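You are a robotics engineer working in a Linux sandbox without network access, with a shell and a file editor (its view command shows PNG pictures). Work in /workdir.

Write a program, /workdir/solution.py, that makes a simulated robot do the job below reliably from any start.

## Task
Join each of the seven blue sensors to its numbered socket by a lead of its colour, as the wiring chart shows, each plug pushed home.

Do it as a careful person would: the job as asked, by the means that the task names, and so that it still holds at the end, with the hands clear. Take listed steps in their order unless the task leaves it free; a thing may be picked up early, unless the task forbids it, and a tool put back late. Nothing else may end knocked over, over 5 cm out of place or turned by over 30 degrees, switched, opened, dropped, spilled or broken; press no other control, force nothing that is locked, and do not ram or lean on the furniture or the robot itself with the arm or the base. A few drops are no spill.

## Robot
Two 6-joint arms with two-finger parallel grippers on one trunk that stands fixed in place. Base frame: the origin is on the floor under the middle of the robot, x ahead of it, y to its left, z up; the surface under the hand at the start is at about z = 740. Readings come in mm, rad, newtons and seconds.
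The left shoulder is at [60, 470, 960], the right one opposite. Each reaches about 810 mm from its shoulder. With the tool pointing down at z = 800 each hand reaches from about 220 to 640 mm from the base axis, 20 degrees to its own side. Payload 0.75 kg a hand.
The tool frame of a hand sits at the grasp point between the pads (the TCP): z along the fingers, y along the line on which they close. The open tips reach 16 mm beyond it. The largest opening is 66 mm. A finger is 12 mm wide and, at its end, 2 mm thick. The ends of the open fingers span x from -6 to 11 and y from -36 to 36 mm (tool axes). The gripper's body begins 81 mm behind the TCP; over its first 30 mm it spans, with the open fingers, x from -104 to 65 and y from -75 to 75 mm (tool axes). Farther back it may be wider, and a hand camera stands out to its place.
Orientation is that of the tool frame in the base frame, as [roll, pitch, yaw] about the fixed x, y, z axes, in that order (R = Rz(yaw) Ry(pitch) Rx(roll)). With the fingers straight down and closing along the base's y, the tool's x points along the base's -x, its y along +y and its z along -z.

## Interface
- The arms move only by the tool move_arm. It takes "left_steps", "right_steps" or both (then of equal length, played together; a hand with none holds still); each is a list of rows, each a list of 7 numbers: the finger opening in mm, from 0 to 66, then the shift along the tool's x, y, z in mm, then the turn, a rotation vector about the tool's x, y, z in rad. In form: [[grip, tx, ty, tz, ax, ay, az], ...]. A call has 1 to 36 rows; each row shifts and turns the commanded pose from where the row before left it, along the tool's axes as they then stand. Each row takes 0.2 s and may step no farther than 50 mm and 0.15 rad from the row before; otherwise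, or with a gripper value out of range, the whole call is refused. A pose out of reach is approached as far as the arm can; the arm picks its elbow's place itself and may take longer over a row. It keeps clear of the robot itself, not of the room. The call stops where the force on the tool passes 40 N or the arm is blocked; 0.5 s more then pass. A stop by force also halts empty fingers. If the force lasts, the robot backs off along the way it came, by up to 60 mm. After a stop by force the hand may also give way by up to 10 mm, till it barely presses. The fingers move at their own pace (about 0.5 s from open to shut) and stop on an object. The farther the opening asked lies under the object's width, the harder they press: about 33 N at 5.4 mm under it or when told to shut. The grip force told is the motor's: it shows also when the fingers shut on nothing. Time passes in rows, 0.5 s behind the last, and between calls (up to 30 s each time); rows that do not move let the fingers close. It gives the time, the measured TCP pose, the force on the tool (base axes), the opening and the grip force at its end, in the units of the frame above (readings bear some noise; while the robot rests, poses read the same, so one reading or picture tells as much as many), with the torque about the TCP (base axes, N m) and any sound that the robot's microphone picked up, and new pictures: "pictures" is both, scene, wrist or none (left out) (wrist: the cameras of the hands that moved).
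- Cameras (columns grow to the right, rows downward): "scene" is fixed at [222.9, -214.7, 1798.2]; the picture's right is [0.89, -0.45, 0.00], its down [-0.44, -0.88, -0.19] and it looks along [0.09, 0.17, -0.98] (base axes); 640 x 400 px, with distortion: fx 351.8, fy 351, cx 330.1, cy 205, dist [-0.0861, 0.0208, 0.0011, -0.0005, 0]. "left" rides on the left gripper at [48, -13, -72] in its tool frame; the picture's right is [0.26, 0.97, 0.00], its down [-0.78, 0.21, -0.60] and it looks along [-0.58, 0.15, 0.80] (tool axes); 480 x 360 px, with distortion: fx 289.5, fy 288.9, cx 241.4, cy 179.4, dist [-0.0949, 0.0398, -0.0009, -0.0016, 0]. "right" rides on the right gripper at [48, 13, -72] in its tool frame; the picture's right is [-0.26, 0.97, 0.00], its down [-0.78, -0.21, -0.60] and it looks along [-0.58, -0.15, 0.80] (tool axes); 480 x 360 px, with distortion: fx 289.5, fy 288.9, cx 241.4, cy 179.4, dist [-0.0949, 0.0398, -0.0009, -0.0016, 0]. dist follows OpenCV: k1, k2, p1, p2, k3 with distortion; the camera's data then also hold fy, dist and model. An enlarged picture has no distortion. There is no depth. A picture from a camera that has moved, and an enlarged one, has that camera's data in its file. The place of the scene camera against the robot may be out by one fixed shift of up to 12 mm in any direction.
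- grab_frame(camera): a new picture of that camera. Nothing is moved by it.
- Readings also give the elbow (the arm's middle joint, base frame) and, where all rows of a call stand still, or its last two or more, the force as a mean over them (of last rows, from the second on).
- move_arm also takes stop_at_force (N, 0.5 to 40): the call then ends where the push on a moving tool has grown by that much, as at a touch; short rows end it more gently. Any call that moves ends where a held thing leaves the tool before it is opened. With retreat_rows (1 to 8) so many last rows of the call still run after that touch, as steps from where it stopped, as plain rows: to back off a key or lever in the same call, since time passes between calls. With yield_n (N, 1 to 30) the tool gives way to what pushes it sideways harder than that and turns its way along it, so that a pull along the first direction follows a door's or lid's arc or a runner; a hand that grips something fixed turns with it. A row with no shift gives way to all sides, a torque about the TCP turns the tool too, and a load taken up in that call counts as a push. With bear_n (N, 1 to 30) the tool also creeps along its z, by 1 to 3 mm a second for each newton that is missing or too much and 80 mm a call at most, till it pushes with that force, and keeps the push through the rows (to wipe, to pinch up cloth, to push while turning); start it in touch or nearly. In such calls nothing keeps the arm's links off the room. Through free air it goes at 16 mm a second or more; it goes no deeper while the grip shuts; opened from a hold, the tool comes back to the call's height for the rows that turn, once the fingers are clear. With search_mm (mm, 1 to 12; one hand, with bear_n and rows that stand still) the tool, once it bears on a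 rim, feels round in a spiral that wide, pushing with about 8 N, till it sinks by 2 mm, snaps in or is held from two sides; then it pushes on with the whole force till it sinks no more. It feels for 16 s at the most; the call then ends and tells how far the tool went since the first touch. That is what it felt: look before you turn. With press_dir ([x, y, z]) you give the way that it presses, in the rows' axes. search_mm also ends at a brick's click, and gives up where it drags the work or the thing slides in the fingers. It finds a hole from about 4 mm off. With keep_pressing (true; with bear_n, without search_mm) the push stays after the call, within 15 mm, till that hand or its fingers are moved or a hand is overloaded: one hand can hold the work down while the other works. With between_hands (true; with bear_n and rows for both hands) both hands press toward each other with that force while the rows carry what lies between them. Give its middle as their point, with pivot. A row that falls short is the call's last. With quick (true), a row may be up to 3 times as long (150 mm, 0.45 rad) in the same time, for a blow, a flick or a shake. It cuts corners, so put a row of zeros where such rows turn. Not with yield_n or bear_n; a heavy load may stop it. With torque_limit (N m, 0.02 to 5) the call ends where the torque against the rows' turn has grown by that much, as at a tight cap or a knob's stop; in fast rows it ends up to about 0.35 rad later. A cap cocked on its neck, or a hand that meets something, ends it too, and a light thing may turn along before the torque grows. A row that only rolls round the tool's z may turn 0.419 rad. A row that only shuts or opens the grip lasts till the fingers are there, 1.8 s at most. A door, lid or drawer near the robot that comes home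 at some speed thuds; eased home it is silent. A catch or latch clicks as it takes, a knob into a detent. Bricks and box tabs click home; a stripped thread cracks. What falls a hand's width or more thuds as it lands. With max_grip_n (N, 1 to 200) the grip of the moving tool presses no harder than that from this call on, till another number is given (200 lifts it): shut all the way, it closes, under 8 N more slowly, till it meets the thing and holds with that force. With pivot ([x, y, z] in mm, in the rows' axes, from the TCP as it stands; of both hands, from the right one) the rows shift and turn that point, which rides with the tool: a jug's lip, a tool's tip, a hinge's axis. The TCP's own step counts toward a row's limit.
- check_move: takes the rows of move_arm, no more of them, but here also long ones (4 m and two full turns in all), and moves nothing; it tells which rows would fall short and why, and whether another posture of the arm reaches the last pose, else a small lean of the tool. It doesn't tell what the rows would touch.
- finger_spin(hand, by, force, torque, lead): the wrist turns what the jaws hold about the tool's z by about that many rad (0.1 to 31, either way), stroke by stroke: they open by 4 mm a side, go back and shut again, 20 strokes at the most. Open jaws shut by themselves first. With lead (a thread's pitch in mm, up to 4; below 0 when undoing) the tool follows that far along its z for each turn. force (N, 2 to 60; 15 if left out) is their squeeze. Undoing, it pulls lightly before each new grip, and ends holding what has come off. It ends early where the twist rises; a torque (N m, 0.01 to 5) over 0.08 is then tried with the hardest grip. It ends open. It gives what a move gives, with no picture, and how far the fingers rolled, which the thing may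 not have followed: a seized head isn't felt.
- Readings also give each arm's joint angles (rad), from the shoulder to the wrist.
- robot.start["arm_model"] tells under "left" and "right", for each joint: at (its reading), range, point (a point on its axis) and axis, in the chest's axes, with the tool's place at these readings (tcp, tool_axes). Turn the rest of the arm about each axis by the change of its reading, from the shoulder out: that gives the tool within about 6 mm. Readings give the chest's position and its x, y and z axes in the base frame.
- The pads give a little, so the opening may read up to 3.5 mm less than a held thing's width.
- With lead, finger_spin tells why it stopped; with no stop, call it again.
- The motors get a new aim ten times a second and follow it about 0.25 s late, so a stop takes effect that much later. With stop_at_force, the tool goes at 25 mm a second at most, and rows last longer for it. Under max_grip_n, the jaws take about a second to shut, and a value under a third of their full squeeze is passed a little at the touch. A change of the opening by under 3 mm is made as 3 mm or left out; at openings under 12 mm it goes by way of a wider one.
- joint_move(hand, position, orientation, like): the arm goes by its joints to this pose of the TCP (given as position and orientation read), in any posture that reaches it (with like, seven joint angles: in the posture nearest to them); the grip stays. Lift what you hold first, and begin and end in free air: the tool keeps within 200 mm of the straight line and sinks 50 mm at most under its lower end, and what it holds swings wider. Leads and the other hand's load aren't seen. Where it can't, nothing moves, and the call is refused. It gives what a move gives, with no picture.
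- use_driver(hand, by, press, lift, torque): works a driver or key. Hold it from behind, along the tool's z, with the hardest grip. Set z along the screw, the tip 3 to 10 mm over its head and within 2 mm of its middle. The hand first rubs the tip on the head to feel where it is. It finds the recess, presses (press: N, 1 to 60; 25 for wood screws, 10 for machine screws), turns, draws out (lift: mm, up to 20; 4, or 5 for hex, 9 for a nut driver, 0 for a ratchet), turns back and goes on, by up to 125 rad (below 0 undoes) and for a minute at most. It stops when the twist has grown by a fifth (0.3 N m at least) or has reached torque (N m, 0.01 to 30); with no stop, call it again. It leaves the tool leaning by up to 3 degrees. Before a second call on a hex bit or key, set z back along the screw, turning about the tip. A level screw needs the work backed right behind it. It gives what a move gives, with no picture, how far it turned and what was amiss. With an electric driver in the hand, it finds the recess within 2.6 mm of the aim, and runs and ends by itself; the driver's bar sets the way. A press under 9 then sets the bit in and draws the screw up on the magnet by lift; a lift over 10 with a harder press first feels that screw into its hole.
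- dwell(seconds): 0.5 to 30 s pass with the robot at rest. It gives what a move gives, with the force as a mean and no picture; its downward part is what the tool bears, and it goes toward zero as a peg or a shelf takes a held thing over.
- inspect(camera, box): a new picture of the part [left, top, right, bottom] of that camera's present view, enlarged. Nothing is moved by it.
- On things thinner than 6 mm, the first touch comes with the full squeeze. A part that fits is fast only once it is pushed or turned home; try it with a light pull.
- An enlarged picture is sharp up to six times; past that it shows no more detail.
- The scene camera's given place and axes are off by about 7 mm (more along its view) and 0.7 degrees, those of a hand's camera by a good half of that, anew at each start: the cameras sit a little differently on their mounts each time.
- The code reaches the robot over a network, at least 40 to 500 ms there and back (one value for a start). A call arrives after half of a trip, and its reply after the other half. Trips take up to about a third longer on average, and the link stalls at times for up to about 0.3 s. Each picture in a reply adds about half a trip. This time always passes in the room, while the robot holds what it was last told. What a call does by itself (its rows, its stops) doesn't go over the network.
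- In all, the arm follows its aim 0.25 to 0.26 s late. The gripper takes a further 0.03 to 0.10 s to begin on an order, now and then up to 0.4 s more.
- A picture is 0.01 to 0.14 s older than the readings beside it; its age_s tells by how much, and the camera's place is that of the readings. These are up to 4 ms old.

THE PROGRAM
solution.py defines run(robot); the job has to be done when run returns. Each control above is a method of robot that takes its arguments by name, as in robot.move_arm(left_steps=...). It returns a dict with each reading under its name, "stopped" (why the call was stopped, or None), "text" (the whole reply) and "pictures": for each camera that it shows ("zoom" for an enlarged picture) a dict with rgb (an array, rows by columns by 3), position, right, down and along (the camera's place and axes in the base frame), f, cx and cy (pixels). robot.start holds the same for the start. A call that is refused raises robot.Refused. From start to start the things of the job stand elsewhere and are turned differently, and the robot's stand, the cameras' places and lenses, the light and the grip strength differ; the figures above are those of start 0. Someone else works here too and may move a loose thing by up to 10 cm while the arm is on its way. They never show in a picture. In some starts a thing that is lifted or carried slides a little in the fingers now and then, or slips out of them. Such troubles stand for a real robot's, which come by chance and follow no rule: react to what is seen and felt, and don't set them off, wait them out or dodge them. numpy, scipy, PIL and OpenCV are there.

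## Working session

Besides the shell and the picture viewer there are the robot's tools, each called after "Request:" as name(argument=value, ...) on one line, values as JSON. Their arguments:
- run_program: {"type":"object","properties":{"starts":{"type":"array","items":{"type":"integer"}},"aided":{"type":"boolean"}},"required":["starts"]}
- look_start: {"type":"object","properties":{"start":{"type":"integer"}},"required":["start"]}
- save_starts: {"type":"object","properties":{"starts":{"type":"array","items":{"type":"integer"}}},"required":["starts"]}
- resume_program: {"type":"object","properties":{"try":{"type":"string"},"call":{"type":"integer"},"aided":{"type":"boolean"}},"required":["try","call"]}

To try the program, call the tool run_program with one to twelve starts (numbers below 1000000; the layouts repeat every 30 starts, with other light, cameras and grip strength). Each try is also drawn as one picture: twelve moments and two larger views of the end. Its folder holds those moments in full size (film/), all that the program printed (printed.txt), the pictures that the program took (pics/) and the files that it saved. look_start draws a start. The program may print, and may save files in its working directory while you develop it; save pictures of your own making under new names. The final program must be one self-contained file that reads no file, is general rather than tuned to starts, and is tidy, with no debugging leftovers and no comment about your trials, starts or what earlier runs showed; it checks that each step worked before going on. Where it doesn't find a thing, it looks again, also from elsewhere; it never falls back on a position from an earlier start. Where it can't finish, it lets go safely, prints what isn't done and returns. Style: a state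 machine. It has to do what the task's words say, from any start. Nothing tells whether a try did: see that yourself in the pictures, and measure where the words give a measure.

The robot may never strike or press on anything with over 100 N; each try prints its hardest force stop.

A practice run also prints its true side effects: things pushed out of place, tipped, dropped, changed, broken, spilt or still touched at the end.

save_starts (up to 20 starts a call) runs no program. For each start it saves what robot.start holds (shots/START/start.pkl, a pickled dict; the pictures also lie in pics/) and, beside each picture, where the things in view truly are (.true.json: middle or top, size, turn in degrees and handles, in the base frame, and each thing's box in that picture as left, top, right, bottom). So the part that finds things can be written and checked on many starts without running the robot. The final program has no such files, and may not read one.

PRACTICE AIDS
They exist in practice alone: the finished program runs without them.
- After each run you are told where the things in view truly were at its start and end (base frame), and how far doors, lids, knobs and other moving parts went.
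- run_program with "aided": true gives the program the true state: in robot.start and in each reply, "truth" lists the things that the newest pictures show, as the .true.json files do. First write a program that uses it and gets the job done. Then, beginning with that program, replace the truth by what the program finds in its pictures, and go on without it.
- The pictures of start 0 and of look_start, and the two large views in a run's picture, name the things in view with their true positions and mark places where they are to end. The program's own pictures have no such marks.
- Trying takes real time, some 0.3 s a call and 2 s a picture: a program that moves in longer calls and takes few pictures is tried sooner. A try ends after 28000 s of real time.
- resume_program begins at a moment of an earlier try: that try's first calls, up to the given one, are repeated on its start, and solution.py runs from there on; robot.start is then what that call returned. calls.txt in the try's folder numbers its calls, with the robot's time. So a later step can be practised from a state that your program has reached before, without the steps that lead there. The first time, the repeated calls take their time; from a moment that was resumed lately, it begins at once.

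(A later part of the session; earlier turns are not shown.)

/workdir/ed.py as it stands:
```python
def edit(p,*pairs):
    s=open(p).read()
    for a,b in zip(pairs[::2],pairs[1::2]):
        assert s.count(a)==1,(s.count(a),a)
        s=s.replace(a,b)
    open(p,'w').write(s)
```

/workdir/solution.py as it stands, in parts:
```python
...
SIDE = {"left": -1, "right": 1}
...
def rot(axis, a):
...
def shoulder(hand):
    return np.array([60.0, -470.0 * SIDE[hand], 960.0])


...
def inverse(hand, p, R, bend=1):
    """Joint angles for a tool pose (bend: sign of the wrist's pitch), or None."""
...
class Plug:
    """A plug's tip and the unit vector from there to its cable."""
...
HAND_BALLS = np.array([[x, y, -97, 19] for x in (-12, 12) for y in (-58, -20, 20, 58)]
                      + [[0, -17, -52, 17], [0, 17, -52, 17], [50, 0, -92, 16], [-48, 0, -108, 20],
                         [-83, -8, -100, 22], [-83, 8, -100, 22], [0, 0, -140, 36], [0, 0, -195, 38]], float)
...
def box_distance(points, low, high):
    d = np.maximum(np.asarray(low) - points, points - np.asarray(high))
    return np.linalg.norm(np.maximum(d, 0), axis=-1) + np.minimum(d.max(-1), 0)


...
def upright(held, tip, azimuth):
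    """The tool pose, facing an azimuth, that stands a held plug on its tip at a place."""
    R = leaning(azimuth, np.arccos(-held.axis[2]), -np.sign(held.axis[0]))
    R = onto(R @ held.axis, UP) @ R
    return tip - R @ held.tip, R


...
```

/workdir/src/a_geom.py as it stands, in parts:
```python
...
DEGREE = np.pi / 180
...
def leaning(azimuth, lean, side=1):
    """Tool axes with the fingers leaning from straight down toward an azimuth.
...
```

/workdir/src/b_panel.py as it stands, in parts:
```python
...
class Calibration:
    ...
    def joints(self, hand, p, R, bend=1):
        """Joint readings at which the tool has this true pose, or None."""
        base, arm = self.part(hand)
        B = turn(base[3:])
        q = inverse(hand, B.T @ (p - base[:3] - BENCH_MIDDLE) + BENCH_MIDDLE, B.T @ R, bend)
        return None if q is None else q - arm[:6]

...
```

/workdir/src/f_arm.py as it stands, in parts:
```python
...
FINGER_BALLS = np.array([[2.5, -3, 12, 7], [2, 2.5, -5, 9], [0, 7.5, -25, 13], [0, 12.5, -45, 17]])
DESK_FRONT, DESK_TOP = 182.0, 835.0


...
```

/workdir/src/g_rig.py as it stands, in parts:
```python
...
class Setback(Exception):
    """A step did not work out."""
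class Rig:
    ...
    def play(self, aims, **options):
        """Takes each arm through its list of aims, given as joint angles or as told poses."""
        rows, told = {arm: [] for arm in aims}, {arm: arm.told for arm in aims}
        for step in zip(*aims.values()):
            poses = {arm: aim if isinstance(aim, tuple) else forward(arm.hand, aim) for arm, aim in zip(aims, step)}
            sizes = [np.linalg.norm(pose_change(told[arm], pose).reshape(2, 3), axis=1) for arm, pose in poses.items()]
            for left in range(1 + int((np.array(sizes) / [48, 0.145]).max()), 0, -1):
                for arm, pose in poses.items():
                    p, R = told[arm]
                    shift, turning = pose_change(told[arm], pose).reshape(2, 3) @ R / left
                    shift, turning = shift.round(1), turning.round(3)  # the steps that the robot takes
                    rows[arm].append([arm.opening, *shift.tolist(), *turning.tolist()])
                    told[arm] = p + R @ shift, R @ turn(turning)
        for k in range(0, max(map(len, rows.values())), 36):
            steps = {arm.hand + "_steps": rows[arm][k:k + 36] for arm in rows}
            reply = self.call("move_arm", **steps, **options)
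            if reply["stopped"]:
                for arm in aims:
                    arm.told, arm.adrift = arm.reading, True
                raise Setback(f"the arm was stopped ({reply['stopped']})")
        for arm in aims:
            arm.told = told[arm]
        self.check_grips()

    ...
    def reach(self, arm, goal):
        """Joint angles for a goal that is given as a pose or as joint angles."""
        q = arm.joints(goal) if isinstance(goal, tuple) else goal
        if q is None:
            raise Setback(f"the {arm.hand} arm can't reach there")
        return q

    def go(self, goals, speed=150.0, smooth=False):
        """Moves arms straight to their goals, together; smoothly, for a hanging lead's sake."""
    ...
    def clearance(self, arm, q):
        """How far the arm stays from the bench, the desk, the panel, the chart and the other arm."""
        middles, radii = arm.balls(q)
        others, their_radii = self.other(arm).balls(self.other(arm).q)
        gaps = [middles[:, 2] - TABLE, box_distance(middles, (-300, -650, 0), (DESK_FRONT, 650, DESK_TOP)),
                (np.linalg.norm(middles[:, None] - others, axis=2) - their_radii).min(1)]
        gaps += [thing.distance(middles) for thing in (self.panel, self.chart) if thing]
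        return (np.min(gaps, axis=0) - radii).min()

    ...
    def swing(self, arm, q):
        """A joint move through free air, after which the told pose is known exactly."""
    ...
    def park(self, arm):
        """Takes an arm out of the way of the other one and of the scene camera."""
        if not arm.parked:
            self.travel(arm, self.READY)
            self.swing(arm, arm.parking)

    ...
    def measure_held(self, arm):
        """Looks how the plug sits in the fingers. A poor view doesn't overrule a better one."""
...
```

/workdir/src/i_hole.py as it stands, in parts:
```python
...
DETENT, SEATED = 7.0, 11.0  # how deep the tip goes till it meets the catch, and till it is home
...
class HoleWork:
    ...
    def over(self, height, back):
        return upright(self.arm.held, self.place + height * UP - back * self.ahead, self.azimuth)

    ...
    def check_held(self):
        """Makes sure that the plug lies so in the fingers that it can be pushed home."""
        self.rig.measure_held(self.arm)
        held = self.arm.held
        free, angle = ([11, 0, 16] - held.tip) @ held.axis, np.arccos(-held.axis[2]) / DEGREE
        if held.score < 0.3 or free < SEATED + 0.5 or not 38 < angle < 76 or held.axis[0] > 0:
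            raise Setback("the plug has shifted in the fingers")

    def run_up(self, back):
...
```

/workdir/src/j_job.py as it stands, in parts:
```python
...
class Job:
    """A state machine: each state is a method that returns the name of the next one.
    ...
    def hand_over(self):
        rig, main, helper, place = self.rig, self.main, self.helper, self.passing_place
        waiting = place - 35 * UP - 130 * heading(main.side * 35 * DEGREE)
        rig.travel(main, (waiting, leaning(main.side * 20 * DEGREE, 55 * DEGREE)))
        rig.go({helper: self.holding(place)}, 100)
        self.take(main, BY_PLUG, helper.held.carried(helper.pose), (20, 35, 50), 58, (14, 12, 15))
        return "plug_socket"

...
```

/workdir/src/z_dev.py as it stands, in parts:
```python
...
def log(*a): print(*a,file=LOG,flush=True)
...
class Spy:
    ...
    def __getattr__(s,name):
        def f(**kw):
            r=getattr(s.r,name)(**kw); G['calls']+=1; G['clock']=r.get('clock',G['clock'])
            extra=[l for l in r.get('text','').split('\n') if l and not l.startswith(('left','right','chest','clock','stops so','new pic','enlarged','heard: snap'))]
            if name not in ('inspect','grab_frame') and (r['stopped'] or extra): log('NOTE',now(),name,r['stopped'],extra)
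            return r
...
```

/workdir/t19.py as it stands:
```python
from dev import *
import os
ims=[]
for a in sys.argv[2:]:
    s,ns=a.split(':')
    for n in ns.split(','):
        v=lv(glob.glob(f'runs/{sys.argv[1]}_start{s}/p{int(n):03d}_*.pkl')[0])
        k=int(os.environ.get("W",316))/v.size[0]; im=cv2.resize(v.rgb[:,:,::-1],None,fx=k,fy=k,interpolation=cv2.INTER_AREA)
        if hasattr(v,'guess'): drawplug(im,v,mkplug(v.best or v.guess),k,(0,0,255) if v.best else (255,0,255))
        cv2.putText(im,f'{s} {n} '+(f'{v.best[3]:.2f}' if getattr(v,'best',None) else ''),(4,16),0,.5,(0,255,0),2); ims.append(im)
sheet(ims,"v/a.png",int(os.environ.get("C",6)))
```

```bash
cd /workdir && cat > src/zz_x.py <<'E'
def find_panel(self):
    rig=self.rig; arm=rig.arms[1]
    for a in rig.arms: rig.swing(a,rig.READY)
    rig.park(rig.arms[0])
    c=rig.call
    def call(n,**k):
        r=c(n,**k); G['r']=r; return r
    rig.call=call
    for z in (950,880,840,820,810,800,790,780,770,850,950):
        pose=(np.array([330.,-20,z]),leaning(0,73*DEGREE))
        try: rig.go({arm:pose},60)
        except Setback as e: log(e)
        log(z,arm.reading[0],arm.told[0],round(rig.clearance(arm,arm.joints(pose)),1),arm.force,[k for k in G['r'] if 'short' in k or 'command' in k],[l for l in G['r']['text'].split('\n') if 'short' in l or 'command' in l])
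    log(G['r']['text'])
    raise Exception('end')
Job.find_panel=find_panel
E
./mk 0
```

```text
2122 solution.py
```

Request:
run_program(starts=[230])

```text
start 230: the program crashed; ended at 33 s after 18 calls; force stops 0; side effects: none; picture: runs/065_start230/film.png
truly, at the start (base frame, mm): yellow sensor lead middle [390.0, 314.0, 743.0]; yellow plug middle [334.0, 212.0, 747.0], turned -20.0 degrees; yellow plug middle [372.0, 199.0, 747.0], turned 162.0 degrees; yellow sensor lead middle [319.0, -275.0, 743.0]; yellow plug middle [348.0, -162.0, 747.0], turned -25.0 degrees; yellow plug middle [385.0, -179.0, 747.0], turned -24.0 degrees; orange sensor lead middle [461.0, 332.0, 743.0]; orange plug middle [424.0, 222.0, 747.0], turned -10.0 degrees; orange plug middle [464.0, 216.0, 747.0], turned 172.0 degrees; black sensor lead middle [493.0, -379.0, 743.0]; black plug middle [431.0, -279.0, 747.0], turned -159.0 degrees; black plug middle [469.0, -267.0, 747.0], turned 22.0 degrees; orange sensor lead middle [524.0, 287.0, 743.0]; orange plug middle [508.0, 172.0, 747.0], turned 1.0 degrees; orange plug middle [548.0, 173.0, 747.0], turned -177.0 degrees; black sensor lead middle [669.0, 320.0, 743.0]
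truly, at the end (base frame, mm): yellow sensor lead middle [390.0, 314.0, 743.0]; yellow plug middle [334.0, 212.0, 747.0], turned -20.0 degrees; yellow plug middle [372.0, 199.0, 747.0], turned 162.0 degrees; yellow sensor lead middle [319.0, -275.0, 743.0]; yellow plug middle [348.0, -162.0, 747.0], turned -25.0 degrees; yellow plug middle [385.0, -179.0, 747.0], turned -24.0 degrees; orange sensor lead middle [461.0, 332.0, 743.0]; orange plug middle [424.0, 222.0, 747.0], turned -10.0 degrees; orange plug middle [464.0, 216.0, 747.0], turned 172.0 degrees; black sensor lead middle [493.0, -379.0, 743.0]; black plug middle [431.0, -279.0, 747.0], turned -159.0 degrees; black plug middle [469.0, -267.0, 747.0], turned 22.0 degrees; orange sensor lead middle [524.0, 287.0, 743.0]; orange plug middle [508.0, 172.0, 747.0], turned 1.0 degrees; orange plug middle [548.0, 173.0, 747.0], turned -177.0 degrees; black sensor lead middle [669.0, 320.0, 743.0]
EXC Exception('end')
Traceback (most recent call last):
  File "solution.py", line 2104, in run
    overview(job.rig,True); print('done',job.done,now(),round(time.time()-t))
    ~~~~~~~~^^^^^^^^^^^^^^
  File "solution.py", line 2065, in overview
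    if True: dump('s',rig.close_up(None,rig.panel.world([-50,0,850]),230))
                                        ^^^^^^^^^^^^^^^
AttributeError: 'NoneType' object has no attribute 'world'
```

```bash
cd /workdir && head -40 runs/065_start230/log.txt | cut -c1-330
```

```text
== find_panel t0#0
950 [330.1 -21.4 947.3] [329.8 -16.2 955.2] 88.5 [-2.3 -8.4 2.0] [] []
880 [330.1 -21.4 877.0] [330.6 -16.0 884.7] 35.4 [-1.9 -7.7 3.3] [] []
840 [329.9 -20.2 838.0] [330.7 -15.8 844.7] 12.1 [-1.6 -8.2 3.5] [] []
NOTE t23#9 move_arm None ['the right wrist leant on something, up to 7 N']
820 [331.0 -19.5 829.9] [330.8 -15.7 824.6] -6.5 [-2.6 -8.7 7.0] [] ["right hand out of reach, approached as far as the arm can: row 2 (row 2: the arm would meet the robot's body; short by 8.0 mm and 0.0 rad)"]
NOTE t24#10 move_arm None ['the right wrist leant on something, up to 7 N']
810 [331.0 -19.4 829.9] [329.9 -15.0 814.2] -14.7 [-1.10 -8.9 6.9] [] ["right hand out of reach, approached as far as the arm can: row 2 (row 2: the arm would meet the robot's body; short by 10.0 mm and 0.0 rad)"]
NOTE t26#11 move_arm None ['the right wrist leant on something, up to 6 N']
800 [331.3 -18.9 829.1] [330.0 -15.1 804.5] -20.7 [-2.2 -9.1 6.5] [] ["right hand out of reach, approached as far as the arm can: row 3 (row 3: the arm would meet the robot's body; short by 9.0 mm and 0.0 rad)"]
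NOTE t27#12 move_arm None ['the right wrist leant on something, up to 7 N']
790 [331.6 -18.5 828.8] [330.1 -15.1 794.5] -26.0 [-2.1 -8.8 6.7] [] ["right hand out of reach, approached as far as the arm can: row 4 (row 4: the arm would meet the robot's body; short by 10.0 mm and 0.0 rad)"]
NOTE t29#13 move_arm None ['the right wrist leant on something, up to 6 N']
780 [332.2 -18.0 828.4] [330.0 -15.1 784.4] -36.0 [-1.40 -7.6 6.1] [] ["right hand out of reach, approached as far as the arm can: row 5 (row 5: the arm would meet the robot's body; short by 10.0 mm and 0.0 rad)"]
NOTE t30#14 move_arm None ['the right wrist leant on something, up to 6 N']
770 [332.1 -18.3 828.1] [330.0 -14.9 774.2] -46.0 [-1.8 -6.5 5.5] [] ["right hand out of reach, approached as far as the arm can: row 5 (row 5: the arm would meet the robot's body; short by 8.0 mm and 0.0 rad)"]
NOTE t32#15 move_arm None ['the right wrist leant on something, up to 4 N']
850 [332.0 -16.8 902.3] [329.7 -16.8 863.5] 21.7 [2.0 11.0 -5.9] [] []
950 [331.6 -18.1 997.2] [329.3 -20.0 963.4] 88.5 [0.60 0.90 -5.3] [] []
clock: 33.1
left_position: [-142.3, 242.8, 1088.1]
left_orientation: [-3.14, -0.036, 0.841]
left_contact_force: [-1.0, -1.9, 0.1]
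left_wrist_torque: [-0.04, 0.05, 0.02]
left_finger_gap: 66.0
left_grip_force: 0.1
left_joint angles: [2.297, -0.155, 0.0, 1.653, 0.002, 1.682, -0.003]
left_elbow: [51.9, 460.9, 1266.0]
right_position: [331.6, -18.1, 997.2]
right_orientation: [-3.06, 1.257, -3.082]
right_contact_force: [0.6, 0.9, -5.3]
right_wrist_torque: [0.05, -0.04, 0.22]
right_finger_gap: 66.0
right_grip_force: 0.0
right_joint angles: [1.395, 0.501, 0.0, 1.538, -1.351, 1.3, 1.958]
right_elbow: [95.2, -276.8, 1194.1]
right joints allow a turn about the tool's z of: [1.047, -4.887]
chest position: [-0.1, 0.1, 960.0]
chest axes: [[1.0, 0.0, 0.0], [0.0, 1.0, 0.0], [0.0, 0.0, 1.0]]
Traceback (most recent call last):
```

```bash
cd /workdir && rm src/zz_x.py; ./mk 0; cat > t42.py <<'E'
import solution as S, numpy as np
D=S.DEGREE
def balls(hand,pose):
    q=S.inverse(hand,*pose); p,R=pose
    elbow=S.shoulder(hand)+S.rot(2,S.SIDE[hand]*q[0])@S.rot(1,q[1])@S.UPPER_ARM
    f=np.linspace(elbow,p-R[:,2]*S.HAND_LENGTH,7)[:-1]
    return np.vstack([p+S.HAND_BALLS[:,:3]@R.T,f]),np.r_[S.HAND_BALLS[:,3],[36.]*6]
for lean in (57,62,66,70,73):
    a=lean*D; ax=-np.array([np.sin(a),0,np.cos(a)]); held=S.Plug('',np.array([2.5,0,5])-31*ax,ax)
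    out=[]
    for rx in (370,420):
      for az in (0,10,20,28):
        m,r=balls('right',S.upright(held,np.array([rx,-50,778-11.]),az*D))
        out.append(round((S.box_distance(m,(-300,-650,0),(182,650,835))-r).min()))
    print(lean,out)
E
python3 t42.py; grep -c "heard: pop'" runs/0[4-6]*/log.txt | grep -v ":0" | wc -l; for f in runs/0[4-6]*/log.txt; do awk -v f=$f '/^== /{st=$2} /^NOTE.*heard: pop/{ if(st!="unplug") print f,st}' $f; done; awk '/== take_hanging t1651/,/== recover/' runs/064_start245/log.txt | grep -v cand | cut -c1-120;  W=460 C=4 python3 t19.py 064 245:235,238,239,241,301,302,303,292
```

```text
2106 solution.py
57 [39, 40, 43, 47, 65, 67, 72, 79]
62 [22, 23, 25, 30, 48, 50, 56, 64]
66 [9, 10, 12, 16, 35, 37, 44, 53]
70 [-4, -4, -2, 3, 23, 25, 33, 42]
73 [-14, -14, -13, -7, 15, 18, 26, 36]
15
runs/040_start69/log.txt choose_lead
runs/043_start69/log.txt plug_socket
runs/043_start69/log.txt plug_socket
runs/043_start69/log.txt plug_socket
runs/043_start69/log.txt plug_socket
runs/043_start69/log.txt plug_socket
runs/043_start69/log.txt plug_socket
runs/043_start69/log.txt plug_socket
runs/043_start69/log.txt plug_socket
runs/043_start69/log.txt plug_socket
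runs/043_start69/log.txt plug_sensor
runs/043_start69/log.txt plug_sensor
runs/043_start69/log.txt plug_sensor
runs/043_start69/log.txt plug_sensor
runs/048_start92/log.txt hang_lead
runs/064_start245/log.txt plug_sensor
== take_hanging t1651#1050
take 0.0 [0.82 0.57 0.00]
   p235
watch t1658#1053 [285.4 -2.8 953.7] [0.64 -0.07 0.76] 0.75 [-46.8 -3.0 -313.7]
   p236
watch t1660#1055 [285.8 -2.6 953.5] [0.64 -0.07 0.77] 0.75 [-46.4 -2.8 -313.9]
   p237
watch t1666#1057 [286.0 -2.3 953.5] [0.65 -0.07 0.76] 0.93 [-46.2 -2.6 -314.1]
   p238
watch t1668#1059 [286.0 -2.7 953.5] [0.65 -0.07 0.76] 0.92 [-46.2 -3.0 -314.1]
SETBACK the right hand doesn't hold the lead | l [332.0 0.00 1268.0] 13.3 r [287.0 -4.0 957.0] 0.0
   p241
== recover t1674#1068
```

View /workdir/v/a.png

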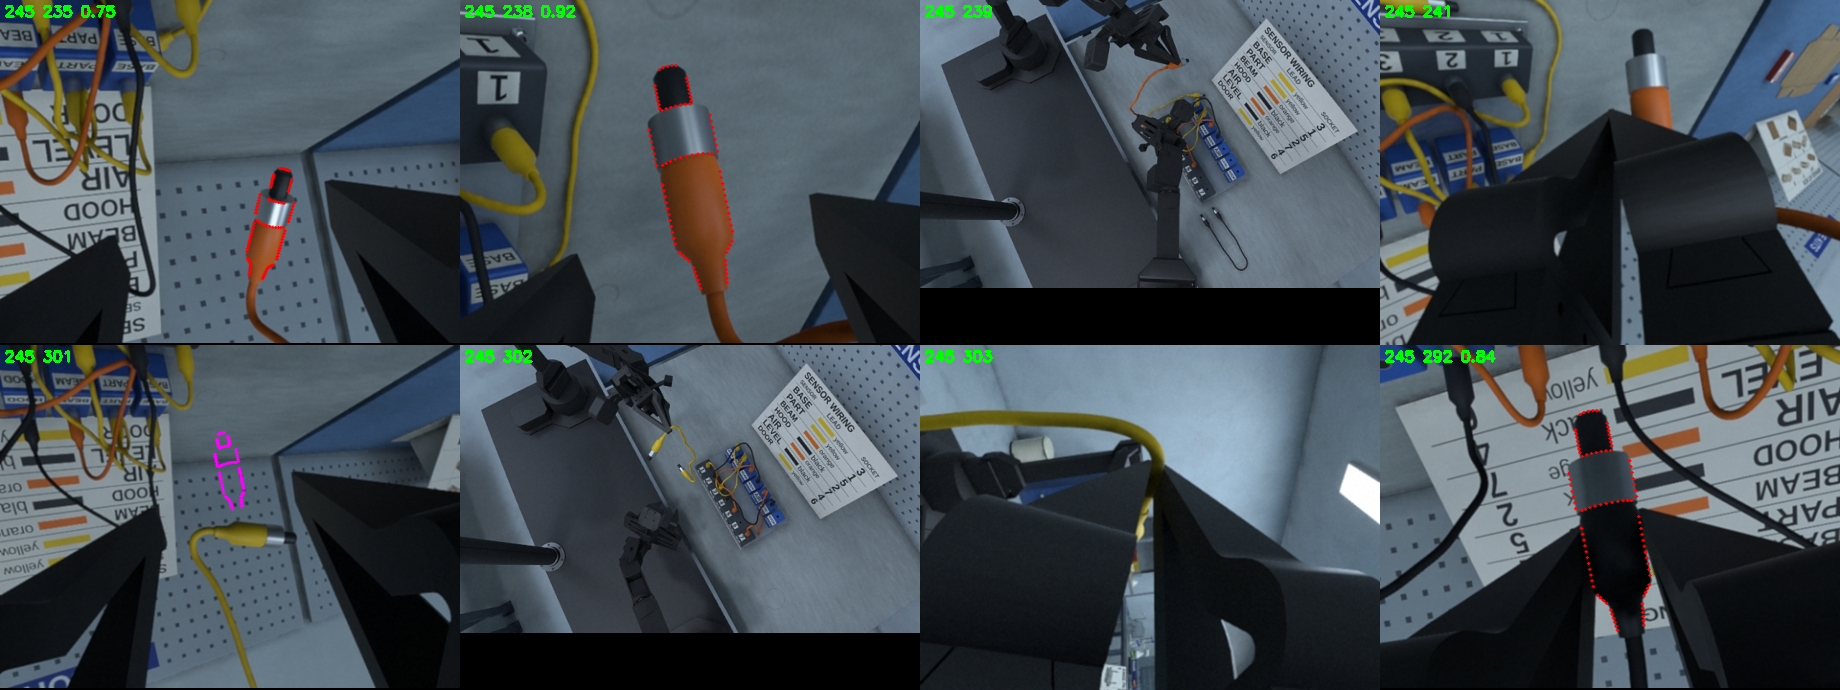

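```bash
cd /workdir && cat > t43.py <<'E'
import glob,re,sys,numpy as np,collections
out=collections.defaultdict(list)
for f in sorted(glob.glob('runs/0[5-6]*_start*/log.txt')):
    st=None; last=None
    for l in open(f):
        if l.startswith('== '): st=l.split()[1]
        m=re.match(r'held \S+ \S+ \[(.*?)\] \[(.*?)\]',l)
        if m: t=np.array(m[1].split(),float); a=np.array(m[2].split(),float); last=(np.degrees(np.arctan2(-a[0],-a[2])),t)
        if l.startswith('SEATED') and last: out[st].append((last[0],last[1][0],last[1][2],f[5:-8],l.split()[1]))
for k,v in out.items():
    a=np.array([x[:3] for x in v],float); print(k,len(a),np.percentile(a,[0,1,5,50,95,99,100],axis=0).T.round())
    print([(round(x[0]),x[3],x[4]) for x in sorted(v)[-8:]])
E
python3 t43.py
```

```text
plug_sensor 398 [[52. 53. 55. 57. 61. 63. 71.]
 [21. 25. 27. 28. 31. 32. 35.]
 [16. 19. 20. 23. 30. 32. 33.]]
[(63, '058_start187', '13'), (63, '060_start222', '11'), (63, '060_start212', '13'), (63, '058_start1030', '13'), (64, '060_start226', '12'), (64, '061_start230', '11'), (70, '061_start230', '13'), (71, '061_start234', '13')]
plug_socket 386 [[53. 56. 57. 58. 63. 70. 72.]
 [24. 26. 27. 29. 31. 32. 33.]
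 [15. 16. 19. 22. 24. 26. 32.]]
[(68, '064_start241', '5'), (68, '059_start210', '1'), (68, '061_start238', '0'), (70, '058_start1028', '4'), (70, '059_start207', '1'), (70, '060_start225', '1'), (71, '061_start236', '5'), (72, '059_start206', '5')]
```

```bash
cd /workdir && python3 - <<'E'
from ed import edit
edit('src/f_arm.py','''DESK_FRONT, DESK_TOP = 182.0, 835.0
''','''DESK = (-300, -650, 0), (182, 650, 835)  # the box on which the arms stand
''')
edit('src/g_rig.py','''box_distance(middles, (-300, -650, 0), (DESK_FRONT, 650, DESK_TOP)),''','''box_distance(middles, *DESK),''',
'''            if reply["stopped"]:
                for arm in aims:
                    arm.told, arm.adrift = arm.reading, True
                raise Setback(f"the arm was stopped ({reply['stopped']})")
''','''            if reply["stopped"] or "out of reach" in reply["text"]:
                for arm in aims:
                    arm.told, arm.adrift = arm.reading, True
                raise Setback(f"the arm was stopped ({reply['stopped'] or 'out of reach'})")
''')
edit('src/i_hole.py','''        """Makes sure that the plug lies so in the fingers that it can be pushed home."""
        self.rig.measure_held(self.arm)
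        held = self.arm.held
        free, angle = ([11, 0, 16] - held.tip) @ held.axis, np.arccos(-held.axis[2]) / DEGREE
        if held.score < 0.3 or free < SEATED + 0.5 or not 38 < angle < 76 or held.axis[0] > 0:
            raise Setback("the plug has shifted in the fingers")
''','''        """Makes sure that the plug lies so in the fingers that it can be pushed home. For the push
        the wrist is aimed lower than it goes, so it needs room over the desk."""
        rig, arm = self.rig, self.arm
        rig.measure_held(arm)
        held = arm.held
        free, angle = ([11, 0, 16] - held.tip) @ held.axis, np.arccos(-held.axis[2]) / DEGREE
        if held.score < 0.3 or free < SEATED + 0.5 or not 38 < angle < 76 or held.axis[0] > 0:
            raise Setback("the plug has shifted in the fingers")
        home = rig.reach(arm, self.over(-SEATED, 0))
        middles, radii = arm.balls(home)
        log("  room", round(rig.clearance(arm, home)), round((box_distance(middles, *DESK) - radii).min()))  #D
        if rig.clearance(arm, home) < -4 or (box_distance(middles, *DESK) - radii).min() < 17:
            raise Setback("the plug has turned so in the fingers that the hand has no room")
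''')
edit('src/j_job.py','''(20, 35, 50), 58, (14, 12, 15))''','''(20, 35, 50), 55, (14, 12, 15))''')
edit('src/z_dev.py',"""if l and not l.startswith(('left','right','chest','clock','stops so','new pic','enlarged','heard: snap'))]""","""if l and not l.startswith(('left_','right_','left joints','right joints','chest','clock','stops so','new pic','enlarged','heard: snap'))]""")
E
grep -n "DESK" src/*.py | cut -c1-120; ./mk 0; cat sm2; for s in 241 249; do ./ev 064_start$s | grep -B4 -A3 SETBACK | cut -c1-170; done
```

```text
src/f_arm.py:11:DESK = (-300, -650, 0), (182, 650, 835)  # the box on which the arms stand
src/g_rig.py:99:        gaps = [middles[:, 2] - TABLE, box_distance(middles, *DESK),
src/i_hole.py:57:        log("  room", round(rig.clearance(arm, home)), round((box_distance(middles, *DESK) - radii).min
src/i_hole.py:58:        if rig.clearance(arm, home) < -4 or (box_distance(middles, *DESK) - radii).min() < 17:
2113 solution.py
#!/usr/bin/env python3
# sm2 RUN: one line per start: sensor, pecks/force at snap for each plug, setbacks
import sys,glob
for d in sorted(glob.glob(f'runs/{sys.argv[1]}*')):
    print(d[5:].replace('_start','/'),end=':'); n=0; f=''; st=''
    for l in open(d+'/log.txt'):
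        w=l.split()
        if not w: continue
        if w[0]=='CHOSE': print(f' s{w[1]}'+(f'(c{float(w[3]):.0f})' if float(w[3])>4 else ''),end=' ')
        elif w[0]=='==' : t='#'+w[2].split('#')[1]; st=w[1]; print({'unplug':'UNPLUG ','lay_down':'LAY ','hand_back':'BACK ','give_up':'GIVEUP '}.get(st,''),end='')
        elif w[0]=='peck': n+=1
        elif w[0]=='push': f=w[1]
        elif w[0]=='shut' and st.startswith('plug'): print('R',end='')
        elif w[0]=='SEATED': print((f'{n}p' if n>1 else '')+f,end=','); n=0
        elif w[0]=='SETBACK': print(f'\n   !{st}{t} '+' '.join(w[1:]).split('|')[0].split('(')[0][:36],end=' ')
        elif w[0]=='NOTE' and 'stopped in' not in l: print('{'+' '.join(w[1:])[:70]+'}',end=' ')
        elif 'Error' in w[0]: print(f'\n   EXC {st} {t}',' '.join(w)[:130],end='')
    print()
leads y2 o2 b2 y2 b2
survey 0.1 s060 y0.91 y0.91 y0.90 y0.90 o0.89 b0.89 b0.88 b0.88 b0.87 o0.87 b0.51 y0.48 o0.43 o0.37
CHOSE 0 left 0.1 0.1  right 66.0 yellow [586.6 -298.8 747.2] [80.0 0.00 0.00] 22 91
== pick_up t490#328
SETBACK the right hand doesn't hold the lead | l [-146.0 229.0 1082.0] 28.1 r [603.0 -368.0 761.0] 0.0    p063
== recover t517#343
== choose_lead t522#346
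leads y2 y2 o2 b2 b2
== take_hanging t1222#678
take 0.0 [0.00 -1.00 0.00]
shut left 2.3 [-63.4 -0.16 17.4] [0.98 0.00 -0.18]
== plug_sensor t1239#690
SETBACK the arm was stopped  | l [441.0 -135.0 973.0] 2.3 r [576.0 -307.0 808.0] 0.0    p130
== recover t1269#711
== hang_lead t1275#715
== take_hanging t1289#718
```

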